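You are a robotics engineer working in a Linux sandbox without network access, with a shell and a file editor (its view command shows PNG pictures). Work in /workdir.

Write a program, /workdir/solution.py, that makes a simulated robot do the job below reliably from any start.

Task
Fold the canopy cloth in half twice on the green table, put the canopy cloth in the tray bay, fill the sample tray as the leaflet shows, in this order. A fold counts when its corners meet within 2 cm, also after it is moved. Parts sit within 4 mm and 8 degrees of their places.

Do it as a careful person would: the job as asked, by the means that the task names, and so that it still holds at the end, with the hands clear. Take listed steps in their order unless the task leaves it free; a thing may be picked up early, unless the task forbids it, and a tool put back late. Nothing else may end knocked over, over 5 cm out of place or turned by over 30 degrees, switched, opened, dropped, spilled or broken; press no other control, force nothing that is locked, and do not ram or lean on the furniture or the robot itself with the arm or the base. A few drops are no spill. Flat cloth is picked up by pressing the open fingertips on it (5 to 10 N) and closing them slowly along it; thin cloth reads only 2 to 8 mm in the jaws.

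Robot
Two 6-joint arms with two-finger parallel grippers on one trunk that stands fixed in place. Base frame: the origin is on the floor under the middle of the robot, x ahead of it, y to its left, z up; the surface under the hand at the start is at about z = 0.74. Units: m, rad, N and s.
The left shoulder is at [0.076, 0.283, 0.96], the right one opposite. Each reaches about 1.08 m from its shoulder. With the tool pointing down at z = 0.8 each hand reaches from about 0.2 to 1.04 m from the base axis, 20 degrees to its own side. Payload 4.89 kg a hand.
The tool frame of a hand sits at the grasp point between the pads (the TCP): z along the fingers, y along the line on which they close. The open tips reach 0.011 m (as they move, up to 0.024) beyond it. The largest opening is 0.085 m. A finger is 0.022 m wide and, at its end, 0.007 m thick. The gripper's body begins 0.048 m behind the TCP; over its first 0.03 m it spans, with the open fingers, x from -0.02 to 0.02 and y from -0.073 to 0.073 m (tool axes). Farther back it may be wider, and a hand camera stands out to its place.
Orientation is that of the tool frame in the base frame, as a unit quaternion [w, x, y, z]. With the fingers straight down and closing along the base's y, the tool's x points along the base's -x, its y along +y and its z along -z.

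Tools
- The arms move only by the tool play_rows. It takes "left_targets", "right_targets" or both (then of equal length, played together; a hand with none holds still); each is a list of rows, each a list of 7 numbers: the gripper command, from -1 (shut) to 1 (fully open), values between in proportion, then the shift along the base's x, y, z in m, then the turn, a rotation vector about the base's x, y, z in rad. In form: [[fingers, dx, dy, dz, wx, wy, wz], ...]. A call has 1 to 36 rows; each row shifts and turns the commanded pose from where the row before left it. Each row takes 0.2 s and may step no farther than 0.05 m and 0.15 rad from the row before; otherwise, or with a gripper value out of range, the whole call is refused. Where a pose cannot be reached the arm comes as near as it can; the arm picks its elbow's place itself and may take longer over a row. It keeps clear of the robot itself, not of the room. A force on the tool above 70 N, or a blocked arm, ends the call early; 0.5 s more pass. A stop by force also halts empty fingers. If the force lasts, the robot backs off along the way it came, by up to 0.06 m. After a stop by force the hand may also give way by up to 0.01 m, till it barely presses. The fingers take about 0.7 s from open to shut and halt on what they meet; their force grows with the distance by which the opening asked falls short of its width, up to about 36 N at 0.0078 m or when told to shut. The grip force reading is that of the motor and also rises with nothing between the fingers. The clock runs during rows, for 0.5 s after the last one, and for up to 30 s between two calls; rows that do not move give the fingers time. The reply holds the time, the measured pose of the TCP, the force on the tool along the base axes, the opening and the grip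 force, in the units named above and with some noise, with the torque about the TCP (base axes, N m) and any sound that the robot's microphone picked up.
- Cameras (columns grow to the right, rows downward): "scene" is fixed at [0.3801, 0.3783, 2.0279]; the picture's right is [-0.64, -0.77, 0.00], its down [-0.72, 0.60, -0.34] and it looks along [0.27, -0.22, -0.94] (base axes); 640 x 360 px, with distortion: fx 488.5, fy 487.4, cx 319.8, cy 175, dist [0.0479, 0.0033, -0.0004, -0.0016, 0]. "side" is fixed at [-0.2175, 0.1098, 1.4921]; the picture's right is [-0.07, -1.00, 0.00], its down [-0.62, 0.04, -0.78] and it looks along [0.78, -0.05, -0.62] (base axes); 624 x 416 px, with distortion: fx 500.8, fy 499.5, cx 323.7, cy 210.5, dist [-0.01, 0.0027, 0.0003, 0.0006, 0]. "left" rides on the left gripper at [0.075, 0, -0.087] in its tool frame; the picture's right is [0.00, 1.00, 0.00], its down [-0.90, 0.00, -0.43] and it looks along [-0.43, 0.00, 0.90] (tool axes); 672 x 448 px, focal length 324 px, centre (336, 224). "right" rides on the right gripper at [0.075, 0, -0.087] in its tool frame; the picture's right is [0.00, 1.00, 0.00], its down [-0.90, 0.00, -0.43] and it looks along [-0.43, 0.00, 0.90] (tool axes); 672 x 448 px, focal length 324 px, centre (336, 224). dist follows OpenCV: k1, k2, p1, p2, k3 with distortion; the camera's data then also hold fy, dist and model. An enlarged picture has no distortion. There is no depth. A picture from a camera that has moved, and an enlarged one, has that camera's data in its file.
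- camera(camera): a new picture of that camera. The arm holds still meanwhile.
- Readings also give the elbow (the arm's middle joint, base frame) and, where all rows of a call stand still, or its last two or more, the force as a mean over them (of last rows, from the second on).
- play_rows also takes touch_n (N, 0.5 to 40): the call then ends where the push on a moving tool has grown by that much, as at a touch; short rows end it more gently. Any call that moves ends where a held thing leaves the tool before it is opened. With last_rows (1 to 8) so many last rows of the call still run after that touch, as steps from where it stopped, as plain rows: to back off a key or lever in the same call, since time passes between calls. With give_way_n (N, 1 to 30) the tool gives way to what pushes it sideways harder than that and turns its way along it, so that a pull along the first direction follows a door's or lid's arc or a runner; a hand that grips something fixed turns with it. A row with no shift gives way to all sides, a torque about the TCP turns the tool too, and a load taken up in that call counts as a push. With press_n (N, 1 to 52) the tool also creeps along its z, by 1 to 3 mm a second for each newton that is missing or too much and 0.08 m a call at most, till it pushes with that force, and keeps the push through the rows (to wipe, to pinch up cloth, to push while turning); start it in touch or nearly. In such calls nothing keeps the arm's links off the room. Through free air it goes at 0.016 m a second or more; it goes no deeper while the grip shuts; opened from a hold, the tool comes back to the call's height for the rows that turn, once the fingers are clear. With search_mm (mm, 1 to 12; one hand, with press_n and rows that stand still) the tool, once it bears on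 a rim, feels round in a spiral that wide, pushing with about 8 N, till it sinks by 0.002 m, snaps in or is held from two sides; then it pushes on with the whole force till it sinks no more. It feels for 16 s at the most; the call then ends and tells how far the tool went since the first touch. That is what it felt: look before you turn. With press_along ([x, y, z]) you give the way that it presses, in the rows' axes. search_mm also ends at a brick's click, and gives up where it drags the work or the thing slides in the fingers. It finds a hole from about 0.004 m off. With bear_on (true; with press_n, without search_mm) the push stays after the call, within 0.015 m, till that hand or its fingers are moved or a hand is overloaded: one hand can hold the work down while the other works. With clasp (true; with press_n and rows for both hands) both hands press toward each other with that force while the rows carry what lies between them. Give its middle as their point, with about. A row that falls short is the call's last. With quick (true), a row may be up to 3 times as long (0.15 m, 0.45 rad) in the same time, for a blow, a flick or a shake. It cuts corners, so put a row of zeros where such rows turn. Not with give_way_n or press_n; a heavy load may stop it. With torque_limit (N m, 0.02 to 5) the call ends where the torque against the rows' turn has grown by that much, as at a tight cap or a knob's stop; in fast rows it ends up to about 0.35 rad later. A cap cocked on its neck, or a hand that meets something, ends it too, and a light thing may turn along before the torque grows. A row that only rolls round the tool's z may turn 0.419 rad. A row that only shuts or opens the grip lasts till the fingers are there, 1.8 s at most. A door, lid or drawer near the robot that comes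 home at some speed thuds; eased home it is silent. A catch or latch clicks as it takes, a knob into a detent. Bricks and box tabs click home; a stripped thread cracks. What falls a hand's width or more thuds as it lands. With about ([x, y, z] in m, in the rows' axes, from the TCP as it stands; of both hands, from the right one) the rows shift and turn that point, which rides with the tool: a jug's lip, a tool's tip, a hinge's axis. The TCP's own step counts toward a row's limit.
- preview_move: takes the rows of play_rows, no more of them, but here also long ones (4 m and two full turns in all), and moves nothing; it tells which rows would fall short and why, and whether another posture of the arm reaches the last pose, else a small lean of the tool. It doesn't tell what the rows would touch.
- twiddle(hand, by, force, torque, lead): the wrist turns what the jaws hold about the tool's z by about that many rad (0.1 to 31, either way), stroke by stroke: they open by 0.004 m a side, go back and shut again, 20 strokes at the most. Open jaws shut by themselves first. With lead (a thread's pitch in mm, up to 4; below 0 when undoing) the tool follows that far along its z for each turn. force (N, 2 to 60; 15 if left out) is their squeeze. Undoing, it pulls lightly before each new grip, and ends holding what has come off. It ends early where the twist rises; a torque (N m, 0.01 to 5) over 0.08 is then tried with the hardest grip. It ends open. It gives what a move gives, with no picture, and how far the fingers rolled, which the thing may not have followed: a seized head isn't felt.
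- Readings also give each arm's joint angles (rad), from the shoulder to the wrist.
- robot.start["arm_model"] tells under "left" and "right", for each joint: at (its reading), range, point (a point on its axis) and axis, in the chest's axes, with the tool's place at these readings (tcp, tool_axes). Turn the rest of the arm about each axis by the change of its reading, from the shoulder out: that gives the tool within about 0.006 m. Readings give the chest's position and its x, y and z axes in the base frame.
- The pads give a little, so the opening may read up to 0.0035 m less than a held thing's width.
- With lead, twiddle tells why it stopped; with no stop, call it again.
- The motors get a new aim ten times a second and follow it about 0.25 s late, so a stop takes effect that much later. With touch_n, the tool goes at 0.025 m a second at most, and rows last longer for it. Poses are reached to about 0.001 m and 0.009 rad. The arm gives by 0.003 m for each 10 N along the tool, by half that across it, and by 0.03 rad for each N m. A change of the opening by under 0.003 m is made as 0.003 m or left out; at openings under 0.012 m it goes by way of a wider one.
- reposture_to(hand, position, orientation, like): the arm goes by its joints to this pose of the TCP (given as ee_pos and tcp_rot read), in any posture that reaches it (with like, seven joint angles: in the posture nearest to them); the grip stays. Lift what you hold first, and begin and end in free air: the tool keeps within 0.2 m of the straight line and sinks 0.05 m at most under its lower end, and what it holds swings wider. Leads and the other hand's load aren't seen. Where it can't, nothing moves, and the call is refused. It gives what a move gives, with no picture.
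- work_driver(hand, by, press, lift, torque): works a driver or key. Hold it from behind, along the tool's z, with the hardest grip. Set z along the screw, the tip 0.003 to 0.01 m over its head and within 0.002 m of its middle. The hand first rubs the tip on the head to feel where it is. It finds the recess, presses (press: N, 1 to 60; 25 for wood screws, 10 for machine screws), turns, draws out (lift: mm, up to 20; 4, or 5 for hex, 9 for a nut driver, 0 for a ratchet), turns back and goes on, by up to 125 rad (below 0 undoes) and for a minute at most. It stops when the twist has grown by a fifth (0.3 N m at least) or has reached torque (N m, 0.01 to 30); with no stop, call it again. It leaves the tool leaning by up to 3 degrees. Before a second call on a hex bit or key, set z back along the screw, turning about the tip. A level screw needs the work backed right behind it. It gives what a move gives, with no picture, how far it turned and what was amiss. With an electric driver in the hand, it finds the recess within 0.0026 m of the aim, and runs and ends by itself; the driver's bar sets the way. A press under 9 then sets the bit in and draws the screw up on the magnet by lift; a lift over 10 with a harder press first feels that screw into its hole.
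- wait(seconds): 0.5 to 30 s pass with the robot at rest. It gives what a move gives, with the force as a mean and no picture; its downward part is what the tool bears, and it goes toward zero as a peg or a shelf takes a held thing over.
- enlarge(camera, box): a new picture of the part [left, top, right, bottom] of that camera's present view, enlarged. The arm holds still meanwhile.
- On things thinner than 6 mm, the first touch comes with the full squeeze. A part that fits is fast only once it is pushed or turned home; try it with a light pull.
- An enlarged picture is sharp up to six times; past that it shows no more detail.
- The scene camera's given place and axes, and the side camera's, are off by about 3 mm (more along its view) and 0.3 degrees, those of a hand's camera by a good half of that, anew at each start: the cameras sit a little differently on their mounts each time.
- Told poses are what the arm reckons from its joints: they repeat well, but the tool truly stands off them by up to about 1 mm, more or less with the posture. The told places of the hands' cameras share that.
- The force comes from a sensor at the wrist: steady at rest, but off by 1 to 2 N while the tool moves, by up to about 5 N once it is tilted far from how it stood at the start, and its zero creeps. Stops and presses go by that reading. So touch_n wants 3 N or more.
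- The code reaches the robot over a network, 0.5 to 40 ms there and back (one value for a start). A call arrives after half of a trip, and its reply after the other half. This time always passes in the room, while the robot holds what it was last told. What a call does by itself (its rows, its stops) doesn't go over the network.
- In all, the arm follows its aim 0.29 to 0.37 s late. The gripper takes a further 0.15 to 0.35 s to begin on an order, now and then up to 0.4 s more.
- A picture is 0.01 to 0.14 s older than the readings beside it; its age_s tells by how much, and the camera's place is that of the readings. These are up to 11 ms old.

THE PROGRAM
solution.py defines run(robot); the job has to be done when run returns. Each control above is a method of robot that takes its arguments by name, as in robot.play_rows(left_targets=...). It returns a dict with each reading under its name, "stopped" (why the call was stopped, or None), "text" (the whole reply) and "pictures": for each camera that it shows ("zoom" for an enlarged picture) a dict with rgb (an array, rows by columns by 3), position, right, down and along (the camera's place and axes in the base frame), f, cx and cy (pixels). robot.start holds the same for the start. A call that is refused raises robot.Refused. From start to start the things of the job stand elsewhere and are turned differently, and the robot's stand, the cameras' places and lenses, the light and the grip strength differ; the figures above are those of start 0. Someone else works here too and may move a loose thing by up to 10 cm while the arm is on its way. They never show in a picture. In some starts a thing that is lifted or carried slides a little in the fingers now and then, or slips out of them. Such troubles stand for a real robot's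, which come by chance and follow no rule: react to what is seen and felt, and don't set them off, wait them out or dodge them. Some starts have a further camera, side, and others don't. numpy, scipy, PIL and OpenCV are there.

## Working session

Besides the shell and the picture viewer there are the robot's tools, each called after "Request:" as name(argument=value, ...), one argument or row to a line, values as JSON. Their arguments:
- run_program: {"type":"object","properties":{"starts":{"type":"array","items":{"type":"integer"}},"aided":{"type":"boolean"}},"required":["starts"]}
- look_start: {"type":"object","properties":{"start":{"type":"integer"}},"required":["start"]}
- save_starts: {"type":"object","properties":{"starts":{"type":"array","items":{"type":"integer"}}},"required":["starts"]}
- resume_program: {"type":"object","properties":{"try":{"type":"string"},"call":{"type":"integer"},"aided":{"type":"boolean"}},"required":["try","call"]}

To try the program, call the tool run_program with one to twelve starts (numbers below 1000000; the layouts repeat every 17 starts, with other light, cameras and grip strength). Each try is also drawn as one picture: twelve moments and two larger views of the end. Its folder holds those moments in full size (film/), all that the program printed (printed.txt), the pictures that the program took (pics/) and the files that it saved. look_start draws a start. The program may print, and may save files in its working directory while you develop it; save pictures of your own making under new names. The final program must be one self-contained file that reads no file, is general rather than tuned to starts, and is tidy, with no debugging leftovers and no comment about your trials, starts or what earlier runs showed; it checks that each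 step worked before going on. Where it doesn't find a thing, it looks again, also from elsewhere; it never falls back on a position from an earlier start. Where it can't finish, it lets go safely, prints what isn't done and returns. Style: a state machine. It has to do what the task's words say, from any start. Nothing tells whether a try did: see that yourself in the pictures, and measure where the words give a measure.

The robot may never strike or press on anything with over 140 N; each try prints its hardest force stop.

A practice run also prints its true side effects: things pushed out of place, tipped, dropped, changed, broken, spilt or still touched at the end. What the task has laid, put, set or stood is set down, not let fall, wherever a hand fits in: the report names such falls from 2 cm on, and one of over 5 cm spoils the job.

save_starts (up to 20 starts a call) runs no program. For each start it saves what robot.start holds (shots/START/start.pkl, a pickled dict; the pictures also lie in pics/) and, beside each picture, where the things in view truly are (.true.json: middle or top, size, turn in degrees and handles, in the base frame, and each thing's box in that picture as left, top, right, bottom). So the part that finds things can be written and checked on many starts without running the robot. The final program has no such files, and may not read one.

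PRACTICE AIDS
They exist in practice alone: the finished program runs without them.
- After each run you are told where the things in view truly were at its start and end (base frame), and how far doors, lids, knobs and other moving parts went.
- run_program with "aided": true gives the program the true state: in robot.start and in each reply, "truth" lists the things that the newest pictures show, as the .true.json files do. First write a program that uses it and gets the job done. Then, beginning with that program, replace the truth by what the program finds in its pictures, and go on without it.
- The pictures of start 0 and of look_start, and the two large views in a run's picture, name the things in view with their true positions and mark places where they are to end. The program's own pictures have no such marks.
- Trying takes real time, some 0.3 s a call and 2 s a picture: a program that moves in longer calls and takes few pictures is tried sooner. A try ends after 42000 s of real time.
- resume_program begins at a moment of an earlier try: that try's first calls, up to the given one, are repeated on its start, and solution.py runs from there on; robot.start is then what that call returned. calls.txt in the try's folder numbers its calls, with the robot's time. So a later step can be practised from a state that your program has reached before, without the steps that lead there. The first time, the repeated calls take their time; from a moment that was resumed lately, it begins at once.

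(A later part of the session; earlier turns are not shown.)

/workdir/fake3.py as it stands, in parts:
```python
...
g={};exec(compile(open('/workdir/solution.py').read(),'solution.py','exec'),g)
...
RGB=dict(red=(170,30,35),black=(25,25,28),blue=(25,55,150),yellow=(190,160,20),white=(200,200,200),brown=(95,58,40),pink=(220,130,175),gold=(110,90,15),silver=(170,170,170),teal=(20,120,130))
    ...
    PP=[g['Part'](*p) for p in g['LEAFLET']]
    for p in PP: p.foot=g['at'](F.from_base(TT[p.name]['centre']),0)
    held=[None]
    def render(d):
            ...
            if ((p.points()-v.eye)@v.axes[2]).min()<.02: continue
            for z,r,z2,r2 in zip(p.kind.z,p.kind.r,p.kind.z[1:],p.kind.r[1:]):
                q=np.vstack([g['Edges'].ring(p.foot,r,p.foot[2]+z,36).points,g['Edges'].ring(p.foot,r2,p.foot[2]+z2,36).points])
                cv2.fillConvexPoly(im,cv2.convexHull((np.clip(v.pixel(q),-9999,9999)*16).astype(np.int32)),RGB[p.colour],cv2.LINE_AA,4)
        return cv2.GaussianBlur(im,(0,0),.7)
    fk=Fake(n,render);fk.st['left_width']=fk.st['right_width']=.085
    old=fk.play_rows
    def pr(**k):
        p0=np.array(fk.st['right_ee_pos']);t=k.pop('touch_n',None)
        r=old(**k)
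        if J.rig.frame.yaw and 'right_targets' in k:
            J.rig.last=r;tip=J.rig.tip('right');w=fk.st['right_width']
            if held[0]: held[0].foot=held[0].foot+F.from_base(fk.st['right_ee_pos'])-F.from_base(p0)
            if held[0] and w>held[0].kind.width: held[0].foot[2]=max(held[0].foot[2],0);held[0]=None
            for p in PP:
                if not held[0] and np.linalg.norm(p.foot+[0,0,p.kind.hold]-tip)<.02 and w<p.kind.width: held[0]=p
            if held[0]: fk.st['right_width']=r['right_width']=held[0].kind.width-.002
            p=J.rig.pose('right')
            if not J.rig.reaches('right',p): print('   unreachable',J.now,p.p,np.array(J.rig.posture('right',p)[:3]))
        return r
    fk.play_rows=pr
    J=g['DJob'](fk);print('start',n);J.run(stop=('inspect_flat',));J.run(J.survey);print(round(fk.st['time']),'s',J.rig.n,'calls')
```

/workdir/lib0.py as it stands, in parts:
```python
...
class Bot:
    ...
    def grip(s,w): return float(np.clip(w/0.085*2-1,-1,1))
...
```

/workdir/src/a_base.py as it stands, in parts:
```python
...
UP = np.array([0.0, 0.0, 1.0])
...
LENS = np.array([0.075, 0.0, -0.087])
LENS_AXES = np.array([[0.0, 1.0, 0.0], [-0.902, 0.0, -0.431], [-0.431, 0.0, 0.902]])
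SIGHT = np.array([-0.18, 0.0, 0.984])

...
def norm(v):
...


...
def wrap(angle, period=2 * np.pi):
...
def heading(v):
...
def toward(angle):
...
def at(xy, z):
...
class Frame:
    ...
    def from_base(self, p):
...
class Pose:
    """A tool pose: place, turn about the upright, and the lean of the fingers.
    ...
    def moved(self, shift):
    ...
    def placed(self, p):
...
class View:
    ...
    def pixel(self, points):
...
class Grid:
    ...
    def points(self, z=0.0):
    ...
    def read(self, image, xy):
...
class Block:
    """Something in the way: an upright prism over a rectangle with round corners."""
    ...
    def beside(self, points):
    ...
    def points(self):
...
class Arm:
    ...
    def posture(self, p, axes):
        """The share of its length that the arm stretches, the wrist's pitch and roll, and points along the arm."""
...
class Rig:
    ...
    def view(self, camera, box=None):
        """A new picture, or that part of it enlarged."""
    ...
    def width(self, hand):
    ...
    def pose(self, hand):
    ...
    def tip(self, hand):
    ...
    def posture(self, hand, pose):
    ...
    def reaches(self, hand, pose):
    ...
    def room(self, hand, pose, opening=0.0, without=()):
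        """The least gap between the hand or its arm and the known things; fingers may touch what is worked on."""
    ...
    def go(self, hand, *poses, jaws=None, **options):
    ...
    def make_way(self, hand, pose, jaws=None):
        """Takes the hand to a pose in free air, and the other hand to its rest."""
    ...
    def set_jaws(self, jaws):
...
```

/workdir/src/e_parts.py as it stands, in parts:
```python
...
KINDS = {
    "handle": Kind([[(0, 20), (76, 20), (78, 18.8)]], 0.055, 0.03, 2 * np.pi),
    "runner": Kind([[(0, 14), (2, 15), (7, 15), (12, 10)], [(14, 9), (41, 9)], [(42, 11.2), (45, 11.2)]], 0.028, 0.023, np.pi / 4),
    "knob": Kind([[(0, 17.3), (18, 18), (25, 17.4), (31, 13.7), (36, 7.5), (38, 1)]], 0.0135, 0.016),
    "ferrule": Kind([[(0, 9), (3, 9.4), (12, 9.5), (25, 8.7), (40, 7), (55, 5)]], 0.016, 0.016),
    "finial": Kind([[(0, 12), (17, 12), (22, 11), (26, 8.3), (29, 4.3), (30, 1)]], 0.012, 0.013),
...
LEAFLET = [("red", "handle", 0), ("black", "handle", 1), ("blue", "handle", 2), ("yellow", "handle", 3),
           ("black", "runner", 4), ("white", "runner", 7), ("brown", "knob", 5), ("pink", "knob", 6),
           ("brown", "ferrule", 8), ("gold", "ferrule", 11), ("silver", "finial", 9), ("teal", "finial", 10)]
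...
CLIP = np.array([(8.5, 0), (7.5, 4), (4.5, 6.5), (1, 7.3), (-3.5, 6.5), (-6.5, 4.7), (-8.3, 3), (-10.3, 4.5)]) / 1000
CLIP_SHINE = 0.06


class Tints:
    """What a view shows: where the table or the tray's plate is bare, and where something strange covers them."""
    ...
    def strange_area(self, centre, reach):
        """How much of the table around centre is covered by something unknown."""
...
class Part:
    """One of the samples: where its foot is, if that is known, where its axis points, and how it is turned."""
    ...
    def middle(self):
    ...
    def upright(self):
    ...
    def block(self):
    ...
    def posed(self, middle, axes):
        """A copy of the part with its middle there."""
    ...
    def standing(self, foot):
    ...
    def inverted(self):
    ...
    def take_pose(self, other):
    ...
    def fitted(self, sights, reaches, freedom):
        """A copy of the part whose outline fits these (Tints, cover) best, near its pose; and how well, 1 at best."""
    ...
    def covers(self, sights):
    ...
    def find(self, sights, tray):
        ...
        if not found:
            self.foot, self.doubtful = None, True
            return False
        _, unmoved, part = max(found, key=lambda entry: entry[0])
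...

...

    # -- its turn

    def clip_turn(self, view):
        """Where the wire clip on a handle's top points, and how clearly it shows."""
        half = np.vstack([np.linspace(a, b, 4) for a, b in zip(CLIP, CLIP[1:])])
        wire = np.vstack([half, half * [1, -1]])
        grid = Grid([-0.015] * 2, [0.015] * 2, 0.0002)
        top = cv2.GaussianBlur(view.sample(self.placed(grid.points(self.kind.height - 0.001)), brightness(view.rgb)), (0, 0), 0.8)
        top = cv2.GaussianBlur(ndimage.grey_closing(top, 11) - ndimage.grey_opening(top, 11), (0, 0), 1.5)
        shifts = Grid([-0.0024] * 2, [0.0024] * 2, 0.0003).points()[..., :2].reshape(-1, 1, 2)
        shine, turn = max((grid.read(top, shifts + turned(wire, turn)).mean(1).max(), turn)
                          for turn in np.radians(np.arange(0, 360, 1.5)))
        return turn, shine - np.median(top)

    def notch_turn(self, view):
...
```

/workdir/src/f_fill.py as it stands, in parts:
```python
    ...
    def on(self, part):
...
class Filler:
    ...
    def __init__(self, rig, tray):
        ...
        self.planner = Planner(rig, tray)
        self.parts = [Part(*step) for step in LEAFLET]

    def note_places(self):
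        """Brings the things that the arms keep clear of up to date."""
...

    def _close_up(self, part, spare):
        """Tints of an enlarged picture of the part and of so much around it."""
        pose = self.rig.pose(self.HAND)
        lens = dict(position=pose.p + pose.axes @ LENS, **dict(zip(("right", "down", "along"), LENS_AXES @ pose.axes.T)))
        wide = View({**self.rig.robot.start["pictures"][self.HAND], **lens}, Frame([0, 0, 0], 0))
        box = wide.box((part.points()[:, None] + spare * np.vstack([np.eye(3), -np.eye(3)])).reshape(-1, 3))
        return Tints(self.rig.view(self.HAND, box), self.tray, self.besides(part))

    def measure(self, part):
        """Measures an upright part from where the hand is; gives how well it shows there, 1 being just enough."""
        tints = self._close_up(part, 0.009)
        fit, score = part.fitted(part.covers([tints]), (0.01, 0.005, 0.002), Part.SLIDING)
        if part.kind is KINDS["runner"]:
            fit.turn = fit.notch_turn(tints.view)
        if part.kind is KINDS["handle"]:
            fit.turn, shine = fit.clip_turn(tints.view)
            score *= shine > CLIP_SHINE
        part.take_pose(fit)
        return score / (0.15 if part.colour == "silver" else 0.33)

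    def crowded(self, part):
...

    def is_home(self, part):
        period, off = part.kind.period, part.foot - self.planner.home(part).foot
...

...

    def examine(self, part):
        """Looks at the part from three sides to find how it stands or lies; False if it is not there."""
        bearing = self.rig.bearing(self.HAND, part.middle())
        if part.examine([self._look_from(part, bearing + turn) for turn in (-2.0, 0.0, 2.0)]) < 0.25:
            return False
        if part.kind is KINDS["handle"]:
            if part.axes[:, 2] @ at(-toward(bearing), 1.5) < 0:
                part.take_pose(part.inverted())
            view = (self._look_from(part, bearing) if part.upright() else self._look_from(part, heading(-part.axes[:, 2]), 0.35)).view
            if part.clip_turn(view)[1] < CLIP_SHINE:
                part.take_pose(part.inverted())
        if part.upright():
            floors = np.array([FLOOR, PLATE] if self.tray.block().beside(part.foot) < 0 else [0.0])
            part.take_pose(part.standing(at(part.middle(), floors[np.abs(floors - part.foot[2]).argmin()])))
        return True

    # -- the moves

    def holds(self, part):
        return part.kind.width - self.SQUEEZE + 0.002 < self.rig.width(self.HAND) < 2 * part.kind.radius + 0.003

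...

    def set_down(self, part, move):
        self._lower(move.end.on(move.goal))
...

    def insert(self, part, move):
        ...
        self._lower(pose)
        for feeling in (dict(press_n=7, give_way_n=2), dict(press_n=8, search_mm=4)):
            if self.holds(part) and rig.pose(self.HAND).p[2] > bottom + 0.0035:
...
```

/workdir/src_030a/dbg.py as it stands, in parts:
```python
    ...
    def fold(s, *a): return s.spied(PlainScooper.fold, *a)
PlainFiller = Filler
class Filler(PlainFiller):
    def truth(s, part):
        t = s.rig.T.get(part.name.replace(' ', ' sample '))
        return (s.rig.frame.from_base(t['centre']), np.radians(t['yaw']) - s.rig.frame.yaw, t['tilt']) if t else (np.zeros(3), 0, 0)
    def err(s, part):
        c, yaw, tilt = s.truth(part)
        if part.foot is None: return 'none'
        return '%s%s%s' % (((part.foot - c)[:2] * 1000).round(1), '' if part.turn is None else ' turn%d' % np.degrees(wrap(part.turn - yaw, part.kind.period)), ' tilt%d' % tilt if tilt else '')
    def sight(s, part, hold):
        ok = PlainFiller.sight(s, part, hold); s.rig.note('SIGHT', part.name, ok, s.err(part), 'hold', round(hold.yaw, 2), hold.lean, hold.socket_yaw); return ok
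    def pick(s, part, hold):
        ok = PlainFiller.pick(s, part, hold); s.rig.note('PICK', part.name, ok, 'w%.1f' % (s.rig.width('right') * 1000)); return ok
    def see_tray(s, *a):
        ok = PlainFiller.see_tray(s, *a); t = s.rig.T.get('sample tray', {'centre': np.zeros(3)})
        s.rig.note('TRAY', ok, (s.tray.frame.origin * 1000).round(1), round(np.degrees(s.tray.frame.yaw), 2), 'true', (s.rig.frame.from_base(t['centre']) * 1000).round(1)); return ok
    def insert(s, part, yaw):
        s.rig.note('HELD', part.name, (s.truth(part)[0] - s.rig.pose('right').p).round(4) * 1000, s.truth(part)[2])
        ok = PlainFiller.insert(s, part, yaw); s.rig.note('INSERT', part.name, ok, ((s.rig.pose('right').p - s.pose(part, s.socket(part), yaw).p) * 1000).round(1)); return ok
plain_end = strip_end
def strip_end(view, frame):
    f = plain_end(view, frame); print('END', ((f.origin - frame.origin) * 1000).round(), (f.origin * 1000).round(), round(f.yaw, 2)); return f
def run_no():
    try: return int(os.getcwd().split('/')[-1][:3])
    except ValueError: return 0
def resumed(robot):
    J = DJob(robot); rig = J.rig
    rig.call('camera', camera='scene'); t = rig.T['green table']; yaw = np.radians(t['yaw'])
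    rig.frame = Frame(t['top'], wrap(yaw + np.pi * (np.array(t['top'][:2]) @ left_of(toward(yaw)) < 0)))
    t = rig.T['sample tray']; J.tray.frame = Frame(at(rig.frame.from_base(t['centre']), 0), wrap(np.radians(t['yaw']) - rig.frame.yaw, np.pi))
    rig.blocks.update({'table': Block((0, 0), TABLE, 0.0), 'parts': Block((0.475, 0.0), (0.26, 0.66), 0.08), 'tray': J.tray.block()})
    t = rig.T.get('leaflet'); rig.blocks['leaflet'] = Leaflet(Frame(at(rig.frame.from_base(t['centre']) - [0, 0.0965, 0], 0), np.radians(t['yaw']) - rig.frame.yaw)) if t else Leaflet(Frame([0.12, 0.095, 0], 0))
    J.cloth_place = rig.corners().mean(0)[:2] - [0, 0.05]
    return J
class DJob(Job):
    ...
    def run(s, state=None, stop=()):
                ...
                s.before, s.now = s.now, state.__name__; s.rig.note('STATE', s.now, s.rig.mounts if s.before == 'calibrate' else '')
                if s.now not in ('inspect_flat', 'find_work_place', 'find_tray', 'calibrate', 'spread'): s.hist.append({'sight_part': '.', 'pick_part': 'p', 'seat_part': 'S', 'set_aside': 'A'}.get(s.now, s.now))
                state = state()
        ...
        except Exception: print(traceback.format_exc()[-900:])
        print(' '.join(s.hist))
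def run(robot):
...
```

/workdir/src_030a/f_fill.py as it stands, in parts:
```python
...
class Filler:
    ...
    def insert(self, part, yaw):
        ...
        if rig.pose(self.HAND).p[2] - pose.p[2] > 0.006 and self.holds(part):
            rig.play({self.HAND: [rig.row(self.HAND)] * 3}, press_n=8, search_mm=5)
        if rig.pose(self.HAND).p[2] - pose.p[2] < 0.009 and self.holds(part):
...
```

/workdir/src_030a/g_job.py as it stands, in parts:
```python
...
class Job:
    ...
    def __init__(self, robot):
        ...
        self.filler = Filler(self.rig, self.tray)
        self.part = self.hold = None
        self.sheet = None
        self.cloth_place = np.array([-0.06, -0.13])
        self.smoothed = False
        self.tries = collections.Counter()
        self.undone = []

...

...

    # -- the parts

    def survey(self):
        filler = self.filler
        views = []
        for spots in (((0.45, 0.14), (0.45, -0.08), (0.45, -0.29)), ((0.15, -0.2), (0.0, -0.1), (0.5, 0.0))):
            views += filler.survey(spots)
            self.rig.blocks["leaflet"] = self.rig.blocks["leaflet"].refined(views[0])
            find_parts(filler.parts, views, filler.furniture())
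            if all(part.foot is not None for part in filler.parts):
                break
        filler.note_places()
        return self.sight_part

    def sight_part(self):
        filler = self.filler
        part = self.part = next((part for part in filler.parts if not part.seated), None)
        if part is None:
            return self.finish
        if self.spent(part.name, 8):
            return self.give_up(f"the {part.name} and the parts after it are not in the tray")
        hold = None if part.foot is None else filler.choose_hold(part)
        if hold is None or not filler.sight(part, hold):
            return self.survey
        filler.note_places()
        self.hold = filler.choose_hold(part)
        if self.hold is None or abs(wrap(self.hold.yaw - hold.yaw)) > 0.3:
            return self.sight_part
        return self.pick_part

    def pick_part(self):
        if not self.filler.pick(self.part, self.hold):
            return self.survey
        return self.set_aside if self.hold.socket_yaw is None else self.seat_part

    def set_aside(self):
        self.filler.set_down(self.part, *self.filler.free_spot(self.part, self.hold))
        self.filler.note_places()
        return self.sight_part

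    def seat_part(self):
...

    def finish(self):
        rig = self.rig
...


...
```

```bash
cd /workdir; python3 - <<'E'
s=open('src/a_base.py').read()
s=s.replace("LENS_AXES = np.array([[0.0, 1.0, 0.0], [-0.902, 0.0, -0.431], [-0.431, 0.0, 0.902]])\n","")
open('src/a_base.py','w').write(s)

s=open('src/e_parts.py').read()
s=s.replace("            self.foot, self.doubtful = None, True\n","            self.foot, self.doubtful, self.not_at = None, True, []\n")
s=s.replace('''    # -- its turn

''','''    # -- its turn

    def read_turn(self, view):
        """Reads its turn off a close picture; False if it is a handle whose top does not show there."""
        if self.kind is KINDS["runner"]:
            self.turn = self.notch_turn(view)
        if self.kind is KINDS["handle"]:
            self.turn, shine = self.clip_turn(view)
            return shine > 0.06
        return True

''').replace("CLIP_SHINE = 0.06\n","")
open('src/e_parts.py','w').write(s)

s=open('src/f_fill.py').read()
old=s[s.index("    def _close_up(self"):s.index("    def is_home(")]
new='''    def _close_up(self, part, spare):
        """Tints of an enlarged picture of the part and of so much around it."""
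        self.wide = self.rig.view(self.HAND)
        box = self.wide.box((part.points()[:, None] + spare * np.vstack([np.eye(3), -np.eye(3)])).reshape(-1, 3))
        return Tints(self.rig.view(self.HAND, box), self.tray, self.besides(part))

    def sight(self, part, grip):
        """Measures an upright part from over it; False if it does not show so there."""
        self.travel(self.planner.hover(grip.on(part)), self.planner.opening(part))
        tints = self._close_up(part, 0.009)
        fit, self.score = part.fitted(part.covers([tints]), (0.01, 0.005, 0.002), Part.SLIDING)
        part.take_pose(fit)
        return self.score > (0.15 if part.colour == "silver" else 0.33) and part.read_turn(tints.view)

    def crowded(self, part):
        """Whether the last picture shows something unknown beside the part."""
        things = self.besides(part) + [part, self.tray.block()]
        return Tints(self.wide, self.tray, things).strange_area(part.foot, 0.07) > 0.00015

'''
s=s.replace(old,new)
old=s[s.index("    def examine(self, part)"):s.index("    # -- the moves")]
new='''    def examine(self, part):
        """Looks at the part from three sides to find how it stands or lies; False if it is not there."""
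        bearing = self.rig.bearing(self.HAND, part.middle())
        sights = [self._look_from(part, bearing + turn) for turn in (-2.0, 0.0, 2.0)]
        self.score = part.examine(sights)
        if self.score < 0.25:
            return False
        if part.kind is KINDS["handle"]:
            if part.axes[:, 2] @ at(-toward(bearing), 1.5) < 0:
                part.take_pose(part.inverted())
            end = sights[1] if part.upright() else self._look_from(part, heading(-part.axes[:, 2]), 0.35)
            if not part.read_turn(end.view):
                part.take_pose(part.inverted())
        if part.upright():
            floors = np.array([FLOOR, PLATE] if self.tray.block().beside(part.foot) < 0 else [0.0])
            part.take_pose(part.standing(at(part.middle(), floors[np.abs(floors - part.foot[2]).argmin()])))
            part.read_turn(sights[1].view)
        return True

'''
s=s.replace(old,new)
s=s.replace("        self.parts = [Part(*step) for step in LEAFLET]\n","        self.parts = [Part(*step) for step in LEAFLET]\n        self.wide = None\n")
s=s.replace('''    def set_down(self, part, move):''','''    def release(self, part):
        """Opens the hand where it is, after lowering what it may still hold until that touches."""
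        if self.holds(part):
            self.rig.go(self.HAND, self.rig.pose(self.HAND).moved(-0.15 * UP), touch_n=3)
        self.let_go(2 * part.kind.radius + 0.008)

    def set_down(self, part, move):''')
s=s.replace("search_mm=4","search_mm=5")
open('src/f_fill.py','w').write(s)

s=open('src/g_job.py').read()
s=s.replace("self.part = self.hold = None","self.part = self.move = None")
old=s[s.index("    # -- the parts"):s.index("    def finish(self)")]
new='''    # -- the parts

    def survey(self):
        """Finds the loose parts; after the first time it looks over the tray and the rest of the table too."""
        rig, filler, again = self.rig, self.filler, self.spent("survey", 1)
        rig.make_way("right", rig.pose("right"))
        views = filler.survey([(0.45, 0.14), (0.45, -0.08), (0.45, -0.29)])
        rig.blocks["leaflet"] = rig.blocks["leaflet"].refined(views[0])
        if again:
            views += filler.survey([(0.2, -0.25), (0.2, -0.05), (-0.03, -0.17)])
            filler.see_tray(views[3:5])
        find_parts(filler.parts, views, self.tray, [rig.blocks["leaflet"]])
        filler.note_places()
        return self.next_part

    def next_part(self):
        part = self.part = next((part for part in self.filler.parts if not part.seated), None)
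        if part is None:
            return self.finish
        if self.spent(part.name, 10):
            return self.give_up(f"the {part.name} and the parts after it are not in the tray")
        if part.foot is None:
            return self.survey
        return self.examine_part if part.doubtful else self.sight_part

    def lose_track(self):
        self.part.doubtful = True
        return self.survey

    def sight_part(self):
        filler, part = self.filler, self.part
        self.move = filler.planner.move(part)
        for _ in range(2):
            seen_from = self.move
            if seen_from is None or not filler.sight(part, seen_from.start):
                return self.lose_track
            if filler.crowded(part) and not self.spent(f"crowded {part.name}", 1):
                return self.survey
            self.move = filler.planner.move(part)
            if self.move and abs(wrap(self.move.start.yaw - seen_from.start.yaw)) < 0.3:
                break
        return self.pick_part

    def examine_part(self):
        filler, part, spot = self.filler, self.part, self.part.middle()
        if not filler.examine(part):
            part.not_at.append(spot)
            return self.lose_track
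        part.doubtful = False
        if filler.is_home(part):
            return self.count_part
        self.move = filler.planner.move(part)
        return self.pick_part

    def pick_part(self):
        if self.move is None:
            return self.lose_track
        if self.filler.pick(self.part, self.move.start):
            return self.carry_part
        return self.release_part

    def carry_part(self):
        if self.filler.carry(self.part, self.move):
            return self.seat_part if self.move.seats else self.set_part_down
        if self.filler.holds(self.part) and not self.spent(f"stopped {self.part.name}", 2):
            return self.carry_part
        return self.release_part

    def release_part(self):
        self.filler.release(self.part)
        return self.lose_track

    def set_part_down(self):
        self.part.doubtful = not self.part.upright()
        self.filler.set_down(self.part, self.move)
        return self.next_part if self.tray_seen else self.survey

    def seat_part(self):
        filler, part, move, before = self.filler, self.part, self.move, self.tray.frame
        part.foot = move.goal.foot + self.rig.pose("right").p - move.end.on(move.goal).p
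        self.tray_seen = filler.see_tray([self.rig.view("right")]) or self.spent(f"tray for {part.name}", 1)
        end = move.end._replace(yaw=move.end.yaw + wrap(self.tray.frame.yaw - before.yaw))
        self.move = move._replace(end=end, goal=filler.planner.home(part))
        if norm(self.move.goal.foot - move.goal.foot) > 0.008 and not self.spent("tray moved", 8):
            return self.carry_part
        if self.tray_seen and filler.insert(part, self.move):
            filler.let_go(part.kind.width + Planner.TO_LET_GO)
            return self.check_seat
        self.move = filler.planner.aside(part, self.move)
        return self.carry_part if self.move and filler.holds(part) else self.release_part

    def check_seat(self):
        filler, part = self.filler, self.part
        part.take_pose(self.move.goal)
        shown = filler.sight(part, self.move.end)
        filler.see_tray([filler.wide])
        if shown and filler.is_home(part):
            return self.count_part
        part.doubtful = True
        return self.next_part

    def count_part(self):
        self.part.seated = True
        self.tray.open.discard(self.part.socket)
        self.filler.note_places()
        return self.next_part

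'''
s=s.replace(old,new)
s=s.replace("        self.smoothed = False\n        self.tries","        self.smoothed, self.tray_seen = False, True\n        self.tries")
open('src/g_job.py','w').write(s)

s=open('src/dbg.py').read()
old=s[s.index("PlainFiller = Filler"):s.index("plain_end = strip_end")]
new='''PlainFiller = Filler
import time
class Planner(Planner):
    def move(s, part):
        t = time.process_time(); m = super().move(part)
        s.rig.note('PLAN', part.name, '%.1fs' % (time.process_time() - t), *((np.array(m.start), np.array(m.end[:2]), 'seat' if m.seats else m.goal.foot, 'tilt%d' % np.degrees(m.goal.tilt())) if m else ('NONE',))); return m
    def way(s, part, move):
        t = time.process_time(); w = super().way(part, move)
        s.rig.note('WAY', '%.1fs' % (time.process_time() - t), len(w), (np.array([p.p for p in w[::max(1, len(w) // 7)]]) * 1000).round().astype(int).tolist()); return w
class Filler(PlainFiller):
    def truth(s, part):
        t = s.rig.T.get(part.name.replace(' ', ' sample '))
        return (s.rig.frame.from_base(t['centre']), np.radians(t['yaw']) - s.rig.frame.yaw, t['tilt']) if t else (np.zeros(3), 0, 0)
    def err(s, part):
        c, yaw, tilt = s.truth(part)
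        if part.foot is None: return 'none'
        return '%s%s%s' % (((part.placed([0, 0, part.kind.height / 2]) - c) * 1000).round(1), '' if part.turn is None else ' turn%d' % np.degrees(wrap(part.turn - yaw, part.kind.period)), ' tilt%d/%d' % (np.degrees(part.tilt()), tilt) if tilt or part.tilt() else '')
    def note_places(s):
        c = s.rig.blocks.get('cloth'); PlainFiller.note_places(s)
        if c: s.rig.blocks['cloth'] = c
    def sight(s, part, grip):
        ok = PlainFiller.sight(s, part, grip); s.rig.note('SIGHT', part.name, ok, '%.2f' % s.score, s.err(part), (part.foot * 1000).round()); return ok
    def examine(s, part):
        ok = PlainFiller.examine(s, part); s.rig.note('EXAMINE', part.name, ok, '%.2f' % s.score, s.err(part), (part.foot * 1000).round(), part.axes[:, 2]); return ok
    def pick(s, part, grip):
        ok = PlainFiller.pick(s, part, grip); s.rig.note('PICK', part.name, ok, 'w%.1f' % (s.rig.width('right') * 1000)); return ok
    def see_tray(s, *a):
        ok = PlainFiller.see_tray(s, *a); t = s.rig.T.get('sample tray', {'centre': np.zeros(3)})
        s.rig.note('TRAY', ok, (s.tray.frame.origin * 1000).round(1), round(np.degrees(s.tray.frame.yaw), 2), 'true', (s.rig.frame.from_base(t['centre']) * 1000).round(1)); return ok
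    def insert(s, part, move):
        s.rig.note('HELD', part.name, s.err(part))
        ok = PlainFiller.insert(s, part, move); s.rig.note('INSERT', part.name, ok, ((s.rig.pose('right').p - move.end.on(move.goal).p) * 1000).round(1)); return ok
'''
s=s.replace(old,new)
s=s.replace("{'sight_part': '.', 'pick_part': 'p', 'seat_part': 'S', 'set_aside': 'A'}.get(s.now, s.now))","{'sight_part': '.', 'pick_part': 'p', 'seat_part': 'S', 'set_part_down': 'A', 'next_part': '', 'carry_part': '', 'check_seat': '', 'count_part': '|', 'examine_part': 'E', 'release_part': '!', 'lose_track': '?'}.get(s.now, ' ' + s.now + ' '))")
s=s.replace("print(' '.join(s.hist))","print(' '.join(''.join(h if len(h) < 2 and h != 's' else ' ' + h + ' ' for h in s.hist).split()))")
open('src/dbg.py','w').write(s)
E
cat > src/x_parts.py <<'E'
def run(robot):
    J = DJob(robot); J.run(stop=('inspect_flat',))
    C = J.rig.frame.from_base(J.rig.T['canopy cloth']['corners'])[:, :2]
    J.rig.blocks['cloth'] = Block((C.min(0) + C.max(0)) / 2, np.ptp(C, axis=0) + 0.02, 0.04)
    init = Tints.__init__
    Tints.__init__ = lambda s, view, tray, things=(): init(s, view, tray, list(things) + [J.rig.blocks['cloth']])
    practise(J)
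    J.run(J.survey)
def practise(J): pass
E
cat > src/x_drop.py <<'E'
def practise(J):
    F = J.filler; rig = J.rig; n = start_no(); rng = np.random.default_rng(n); carry = F.carry; done = set()
    pick = [rng.integers(4), 4 + rng.integers(2), 6 + rng.integers(2), 8 + rng.integers(2), 10 + rng.integers(2)]
    F.parts[:] = [F.parts[k] for k in pick] + [p for k, p in enumerate(F.parts) if k not in pick]
    def dropping(part, move):
        if part.name in done: return carry(part, move)
        done.add(part.name); first, *way = F.planner.way(part, move); way = way[:max(1, int(len(way) * rng.uniform(0.35, 1.0)))]
        rig.go('right', first, speed=0.12); rig.go('right', *way, speed=0.12); p = rig.pose('right')
        for _ in range(20):
            q = Pose(p.p + 0.01 * UP, p.yaw, rng.choice([-1, 1]) * rng.uniform(0.3, 0.9) * toward(p.yaw))
            if rig.reaches('right', q) and rig.room('right', q, 0.05, [part.name]) > 0.005: rig.go('right', q); break
        rig.set_jaws({'right': part.kind.width + 0.02}); return False
    F.carry = dropping
    nxt = J.next_part
    def next_part(): return J.finish if sum(p.seated for p in F.parts) >= 5 else nxt()
    J.next_part = next_part
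E
python3 - <<'E'
s=open('/workdir/fake3.py').read()
old=s[s.index("            for z,r,z2,r2 in zip"):s.index("        return cv2.GaussianBlur")]
new='''            for piece in p.kind.pieces:
                cv2.fillConvexPoly(im,cv2.convexHull((np.clip(v.pixel(p.placed(piece)),-9999,9999)*16).astype(np.int32)),RGB[p.colour],cv2.LINE_AA,4)
            if p.kind.period==2*np.pi and (v.eye-p.placed([0,0,.078]))@p.axes[:,2]>0:
                C=g['CLIP'];W=np.vstack([C[::-1]*[1,-1],C]);cv2.polylines(im,[(np.clip(v.pixel(p.placed(np.c_[W,np.full(len(W),.077)])),-9999,9999)*16).astype(np.int32)],False,(255,255,255),max(1,int(v.focal[0]/300)),cv2.LINE_AA,4)
'''
s=s.replace(old,new)
s=s.replace("for p in PP: p.foot=g['at'](F.from_base(TT[p.name]['centre']),0)","for p in PP: p.foot=g['at'](F.from_base(TT[p.name]['centre']),0);p.axes=R.from_euler('z',np.radians(TT[p.name]['yaw'])-F.yaw).as_matrix()\n    for k in eval(os.environ.get('LIE','[]')): q=PP[k].posed(g['at'](PP[k].foot,PP[k].kind.radius),R.from_euler('yz',[np.pi/2,k*2.1+n]).as_matrix());PP[k].take_pose(q)")
old=s[s.index("    def pr(**k):"):s.index("    fk.play_rows=pr")]
new='''    def pr(**k):
        a=J.rig.pose('right');t=k.pop('touch_n',None)
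        r=old(**k)
        if J.rig.frame.yaw and 'right_targets' in k:
            J.rig.last=r;tip=J.rig.tip('right');w=fk.st['right_width'];b=J.rig.pose('right');h=held[0]
            if h: M=b.axes@a.axes.T;h.foot=b.p+M@(h.foot-a.p);h.axes=M@h.axes
            if h and w>h.kind.width: h.foot[2]+=max(0,(.005 if J.move.seats else 0)-h.points()[:,2].min());held[0]=None
            for p in PP:
                if not held[0] and np.linalg.norm(p.middle()-tip)<.03 and w<p.kind.width-.005: held[0]=p
            if held[0]: fk.st['right_width']=r['right_width']=held[0].kind.width-.002
            if not J.rig.reaches('right',b): print('   unreachable',J.now,b.p,np.array(J.rig.posture('right',b)[:3]))
        return r
'''
s=s.replace(old,new)
open('/workdir/fake3.py','w').write(s)
E
./build.sh a_base.py b_scene.py c_sheet.py d_cloth.py e_parts.py f_fill.py g_job.py dbg.py x_parts.py; time python3 fake3.py 5; grep "PLAN\|WAY" tmp/notes.txt | head -40
```

```text
start 5

   unreachable carry_part [ 0.218 -0.188  0.077] [ 0.908  1.888 -3.024]
   unreachable carry_part [ 0.218 -0.188  0.077] [ 0.908  1.888 -3.024]
   unreachable carry_part [ 0.218 -0.188  0.077] [ 0.908  1.889 -3.024]
   unreachable seat_part [ 0.218 -0.188  0.074] [ 0.907  1.894 -3.024]
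   unreachable seat_part [ 0.218 -0.188  0.04 ] [ 0.903  1.951 -3.024]
   unreachable seat_part [ 0.218 -0.188  0.04 ] [ 0.903  1.951 -3.024]
   unreachable seat_part [ 0.218 -0.188  0.07 ] [ 0.907  1.901 -3.024]
   unreachable seat_part [ 0.218 -0.188  0.14 ] [ 0.921  1.771 -3.024]
   unreachable check_seat [ 0.218 -0.188  0.144] [ 0.922  1.763 -3.024]
Not done: the gold ferrule and the parts after it are not in the tray
survey .pSEpS|.pS|.pS|.pS|.pS|.pSE|.pS|.pS|.pS|.pSSA survey .pSSEp? survey Ep? survey Ep? survey Ep? survey Ep? survey Ep? survey Ep? survey Ep? survey finish
492 s 463 calls
28 33 PLAN red handle 0.9s [2.619 0.2   0.067 0.012] [2.878 0.2  ] seat tilt0
31 36 PLAN red handle 0.3s [ 2.679 -0.2    0.067  0.012] [-0.91 -0.2 ] seat tilt0
35 40 WAY 0.1s 42 [[424, 58, 97], [403, 2, 152], [381, -54, 152], [359, -110, 127], [321, -142, 121], [261, -142, 115], [201, -144, 115]]
55 67 PLAN red handle 0.1s [ 5.376 -0.2    0.067  0.012] [-0.91 -0.2 ] seat tilt0
59 71 WAY 0.0s 2 [[149, -150, 121], [151, -145, 121]]
70 78 PLAN black handle 0.2s [4.813 0.    0.067 0.012] [5.757 0.   ] seat tilt0
73 81 PLAN black handle 0.3s [4.198 0.    0.067 0.012] [2.336 0.   ] seat tilt0
76 83 PLAN black handle 0.3s [4.198 0.    0.067 0.012] [2.336 0.   ] seat tilt0
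80 86 WAY 0.1s 42 [[536, 103, 98], [516, 38, 98], [473, -15, 98], [426, -64, 103], [379, -113, 128], [325, -147, 128], [256, -145, 116]]
91 97 PLAN blue handle 0.2s [8.419 0.    0.067 0.012] [2.617 0.   ] seat tilt0
94 99 PLAN blue handle 0.3s [7.688 0.    0.067 0.012] [0.802 0.   ] seat tilt0
97 102 PLAN blue handle 0.3s [7.688 0.    0.067 0.012] [0.802 0.   ] seat tilt0
101 105 WAY 0.1s 21 [[490, -88, 98], [457, -106, 103], [421, -118, 128], [384, -129, 128], [348, -140, 128], [311, -150, 122], [274, -148, 116]]
112 114 PLAN yellow handle 0.2s [6.522 0.    0.067 0.012] [0.521 0.   ] seat tilt0
115 116 PLAN yellow handle 0.3s [7.61  0.    0.067 0.012] [0.8 0. ] seat tilt0
118 119 PLAN yellow handle 0.3s [7.636 0.    0.067 0.012] [0.8 0. ] seat tilt0
122 122 WAY 0.1s 38 [[378, 225, 98], [404, 162, 98], [431, 99, 98], [457, 37, 98], [470, -25, 98], [433, -82, 128], [394, -136, 128], [327, -142, 128]]
133 133 PLAN black runner 0.9s [ 6.887 -0.2    0.04   0.012] [ 1.046 -0.2  ] seat tilt0
136 135 PLAN black runner 1.3s [ 6.756 -0.2    0.04   0.012] [ 7.256 -0.2  ] seat tilt0
140 138 WAY 0.1s 32 [[365, 31, 71], [364, -24, 71], [364, -79, 71], [363, -134, 101], [346, -182, 101], [301, -206, 95], [246, -204, 89], [192, -203, 89]]
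151 149 PLAN white runner 0.2s [7.447 0.    0.04  0.012] [1.568 0.   ] seat tilt0
154 152 PLAN white runner 0.6s [7.708 0.    0.04  0.012] [7.78 0.  ] seat tilt0
158 155 WAY 0.1s 19 [[544, -281, 71], [518, -270, 71], [491, -261, 71], [464, -252, 71], [437, -243, 71], [409, -234, 71], [382, -225, 71], [355, -218, 95], [327, -211, 95], [299, -204, 95]]
178 173 PLAN brown knob 0.7s [5.253 0.    0.026 0.012] [5.497 0.   ] seat tilt0
181 175 PLAN brown knob 0.7s [5.253 0.    0.026 0.012] [5.497 0.   ] seat tilt0
185 178 WAY 0.1s 18 [[384, -301, 56], [374, -279, 56], [348, -275, 80], [322, -270, 80], [297, -265, 80], [272, -259, 74], [251, -243, 74], [230, -227, 74], [209, -211, 74]]
196 187 PLAN pink knob 0.7s [5.431 0.    0.026 0.012] [5.495 0.   ] seat tilt0
199 189 PLAN pink knob 0.7s [5.431 0.    0.026 0.012] [5.495 0.   ] seat tilt0
203 192 WAY 0.1s 21 [[460, -171, 56], [430, -203, 56], [401, -235, 56], [363, -250, 80], [320, -257, 80], [277, -265, 74], [259, -231, 84]]
214 202 PLAN brown ferrule 0.9s [5.064 0.2   0.028 0.012] [3.14 0.2 ] seat tilt0
217 204 PLAN brown ferrule 0.9s [5.064 0.2   0.028 0.012] [3.14 0.2 ] seat tilt0
221 208 WAY 0.1s 57 [[351, 140, 59], [409, 62, 59], [468, -17, 59], [445, -107, 59], [411, -199, 59], [347, -250, 83], [249, -257, 77], [151, -264, 77]]
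232 220 PLAN gold ferrule 0.2s [2.734 0.    0.028 0.012] [3.125 0.   ] seat tilt0
235 223 PLAN gold ferrule 0.2s [2.734 0.    0.028 0.012] [3.125 0.   ] seat tilt0
239 226 WAY 0.1s 25 [[408, -18, 59], [422, -56, 59], [436, -95, 59], [443, -132, 59], [420, -166, 59], [398, -200, 59], [375, -234, 59], [338, -250, 83], [299, -265, 83]]
242 231 WAY 0.1s 26 [[299, -265, 112], [293, -251, 102], [288, -237, 102], [282, -223, 102], [276, -209, 102], [267, -198, 77], [253, -195, 77], [238, -192, 77], [223, -189, 77]]
245 237 WAY 0.0s 10 [[218, -188, 77], [222, -177, 83], [222, -163, 83], [222, -150, 83], [222, -137, 83], [221, -123, 83], [221, -110, 59], [221, -97, 59], [221, -83, 59], [220, -70, 59]]
265 260 PLAN gold ferrule 0.3s [8.386 0.    0.028 0.012] [3.14 0.  ] seat tilt0
268 263 PLAN gold ferrule 0.2s [8.39  0.    0.028 0.012] [3.14 0.  ] seat tilt0
272 266 WAY 0.1s 21 [[224, -79, 92], [229, -111, 142], [234, -143, 142], [238, -175, 142], [247, -205, 112], [258, -235, 102], [279, -256, 77]]
real	1m58.692s
user	1m41.865s
sys	0m3.284s
```

```bash
cd /workdir; grep "TRAY\|SIGHT\|EXAMINE\|INSERT\|PICK" tmp/notes.txt | cut -c1-150 | head -90
```

```text
31 36 SIGHT red handle True 0.91 [ 0. -0. -0.] turn0 [426.  57.   0.]
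35 40 PICK red handle True w38.0
38 46 TRAY True [ 224.7 -120.5    0. ] -0.13 true [ 223.6 -120.6   12. ]
40 48 INSERT red handle True [ 0.  0. -4.]
46 52 SIGHT red handle True 0.86 [-278.6 -205.5    5. ] turn154 [ 148. -148.    5.]
46 52 TRAY True [ 224.5 -120.6    0. ] -0.13 true [ 223.6 -120.6   12. ]
55 67 EXAMINE red handle True 0.93 [-278.5 -205.4    5. ] turn154 [ 148. -148.    5.] [0. 0. 1.]
59 71 PICK red handle True w38.0
62 73 TRAY True [ 224.7 -120.5    0. ] -0.14 true [ 223.6 -120.6   12. ]
64 74 INSERT red handle True [-0.  0. -4.]
70 78 SIGHT red handle True 0.94 [-276.7 -200.5    5. ] turn154 [ 149. -143.    5.]
70 78 TRAY True [ 224.5 -120.6    0. ] -0.13 true [ 223.6 -120.6   12. ]
73 81 SIGHT black handle True 0.97 [ 0. -0. -0.] turn0 [536. 103.   0.]
76 83 SIGHT black handle True 0.97 [ 0.  0. -0.] turn0 [536. 103.   0.]
80 86 PICK black handle True w38.0
83 92 TRAY True [ 224.4 -120.5    0. ] -0.1 true [ 223.6 -120.6   12. ]
85 93 INSERT black handle True [ 0. -0. -4.]
91 97 SIGHT black handle True 0.76 [-334.2 -249.9    5. ] turn-106 [ 202. -147.    5.]
91 97 TRAY True [ 224.3 -120.5    0. ] -0.05 true [ 223.6 -120.6   12. ]
94 99 SIGHT blue handle True 0.93 [ 0.  0. -0.] turn0 [490. -88.   0.]
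97 102 SIGHT blue handle True 0.93 [-0.   0.1 -0. ] turn0 [490. -88.   0.]
101 105 PICK blue handle True w38.0
104 109 TRAY True [ 224.4 -120.6    0. ] -0.11 true [ 223.6 -120.6   12. ]
106 110 INSERT blue handle True [ 0. -0. -4.]
112 114 SIGHT blue handle True 0.82 [-239.3  -56.3    5. ] turn-34 [ 251. -144.    5.]
112 114 TRAY True [ 224.6 -120.5    0. ] -0.17 true [ 223.6 -120.6   12. ]
115 116 SIGHT yellow handle True 0.94 [-0. -0. -0.] turn0 [378. 225.   0.]
118 119 SIGHT yellow handle True 0.94 [ 0. -0. -0.] turn0 [378. 225.   0.]
122 122 PICK yellow handle True w38.0
125 128 TRAY True [ 224.4 -120.6    0. ] -0.1 true [ 223.6 -120.6   12. ]
127 129 INSERT yellow handle True [ 0. -0. -4.]
133 133 SIGHT yellow handle True 0.95 [ -77.5 -368.7    5. ] turn-32 [ 300. -144.    5.]
133 133 TRAY True [ 224.3 -120.6    0. ] -0.07 true [ 223.6 -120.6   12. ]
136 135 SIGHT black runner True 0.98 [ 0.  -0.   0.5] turn-10 [363.  30.   0.]
140 138 PICK black runner True w20.4
143 144 TRAY True [ 224.5 -120.6    0. ] -0.09 true [ 223.6 -120.6   12. ]
145 145 INSERT black runner True [-0.  0. -4.]
151 149 SIGHT black runner True 0.62 [-215.6 -232.9    5.5] turn17 [ 148. -203.    5.]
151 149 TRAY True [ 224.6 -120.5    0. ] -0.14 true [ 223.6 -120.6   12. ]
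154 152 SIGHT white runner True 0.95 [ 0.  -0.   0.5] turn9 [ 544. -281.    0.]
158 155 PICK white runner True w20.4
161 159 TRAY True [ 224.3 -120.5    0. ] -0.1 true [ 223.6 -120.6   12. ]
163 160 INSERT white runner True [-0.  0. -4.]
169 164 SIGHT white runner True 0.99 [-245.2   77.9    5.5] turn-11 [ 299. -203.    5.]
169 164 TRAY True [ 224.2 -120.5    0. ] -0.05 true [ 223.6 -120.6   12. ]
178 173 EXAMINE white runner True 0.98 [-245.2   77.8    5.5] turn10 [ 299. -203.    5.] [0. 0. 1.]
181 175 SIGHT brown knob True 0.96 [ 0.  0. -0.] [ 384. -301.    0.]
185 178 PICK brown knob True w34.0
188 182 TRAY True [ 224.5 -120.6    0. ] -0.14 true [ 223.6 -120.6   12. ]
190 183 INSERT brown knob True [ 0. -0. -4.]
196 187 SIGHT brown knob True 0.98 [-185.7   97.5    5. ] [ 199. -203.    5.]
196 187 TRAY True [ 224.5 -120.6    0. ] -0.14 true [ 223.6 -120.6   12. ]
199 189 SIGHT pink knob True 0.95 [-0. -0. -0.] [ 460. -171.    0.]
203 192 PICK pink knob True w34.0
206 196 TRAY True [ 224.4 -120.6    0. ] -0.1 true [ 223.6 -120.6   12. ]
208 198 INSERT pink knob True [ 0. -0. -4.]
214 202 SIGHT pink knob True 0.96 [-210.7  -32.6    5. ] [ 249. -203.    5.]
214 202 TRAY True [ 224.4 -120.6    0. ] -0.1 true [ 223.6 -120.6   12. ]
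217 204 SIGHT brown ferrule True 0.97 [-0.  -0.   0.5] [351. 138.   0.]
221 208 PICK brown ferrule True w16.5
224 215 TRAY True [ 224.8 -120.6    0. ] -0.28 true [ 223.6 -120.6   12. ]
226 217 INSERT brown ferrule True [-0.  0. -4.]
232 220 SIGHT brown ferrule True 0.97 [-200.4 -404.6    5.5] [ 151. -267.    5.]
232 220 TRAY True [ 226.6 -120.5    0. ] -0.96 true [ 223.6 -120.6   12. ]
235 223 SIGHT gold ferrule True 0.98 [-0.  -0.   0.5] [408. -18.   0.]
239 226 PICK gold ferrule True w16.5
242 231 TRAY True [ 292.8 -331.2    0. ] -180.11 true [ 223.6 -120.6   12. ]
245 237 TRAY False [ 292.8 -331.2    0. ] -180.11 true [ 223.6 -120.6   12. ]
265 260 TRAY True [ 224.6 -120.4    0. ] -0.08 true [ 223.6 -120.6   12. ]
268 263 SIGHT gold ferrule True 0.40 [-183.9  -61.6   18.5] [224. -79.  18.]
272 266 PICK gold ferrule True w16.5
275 270 TRAY True [ 293.  -330.7    0. ] -180.13 true [ 223.6 -120.6   12. ]
278 277 TRAY False [ 293.  -330.7    0. ] -180.13 true [ 223.6 -120.6   12. ]
280 278 INSERT gold ferrule True [ 0.  0. -4.]
286 282 SIGHT gold ferrule True 0.41 [-182.9 -173.2    5.5] [ 225. -191.    5.]
286 282 TRAY True [ 222.5 -120.5    0. ] 0.68 true [ 223.6 -120.6   12. ]
295 292 EXAMINE gold ferrule True 0.25 [-188.2 -171.3  -17.2] tilt143/0 [ 203. -192.   32.] [ 0.582  0.119 -0.804]
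308 306 TRAY True [ 224.4 -120.5    0. ] -0.08 true [ 223.6 -120.6   12. ]
317 318 EXAMINE gold ferrule True 0.35 [-176.  -173.    -4.2] tilt152/0 [ 219. -193.   47.] [ 0.456  0.088 -0.886]
330 332 TRAY True [ 224.4 -120.5    0. ] -0.08 true [ 223.6 -120.6   12. ]
339 345 EXAMINE gold ferrule True 0.35 [-176.  -173.    -4.2] tilt152/0 [ 219. -193.   47.] [ 0.456  0.088 -0.886]
352 358 TRAY True [ 224.4 -120.5    0. ] -0.08 true [ 223.6 -120.6   12. ]
361 371 EXAMINE gold ferrule True 0.35 [-176.  -173.    -4.2] tilt152/0 [ 219. -193.   47.] [ 0.456  0.088 -0.886]
374 384 TRAY True [ 224.4 -120.5    0. ] -0.08 true [ 223.6 -120.6   12. ]
383 397 EXAMINE gold ferrule True 0.35 [-176.  -173.    -4.2] tilt152/0 [ 219. -193.   47.] [ 0.456  0.088 -0.886]
396 411 TRAY True [ 224.4 -120.5    0. ] -0.08 true [ 223.6 -120.6   12. ]
405 423 EXAMINE gold ferrule True 0.35 [-176.  -173.    -4.2] tilt152/0 [ 219. -193.   47.] [ 0.456  0.088 -0.886]
418 437 TRAY True [ 224.4 -120.5    0. ] -0.08 true [ 223.6 -120.6   12. ]
427 449 EXAMINE gold ferrule True 0.35 [-176.  -173.    -4.2] tilt152/0 [ 219. -193.   47.] [ 0.456  0.088 -0.886]
440 463 TRAY True [ 224.4 -120.5    0. ] -0.08 true [ 223.6 -120.6   12. ]
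```

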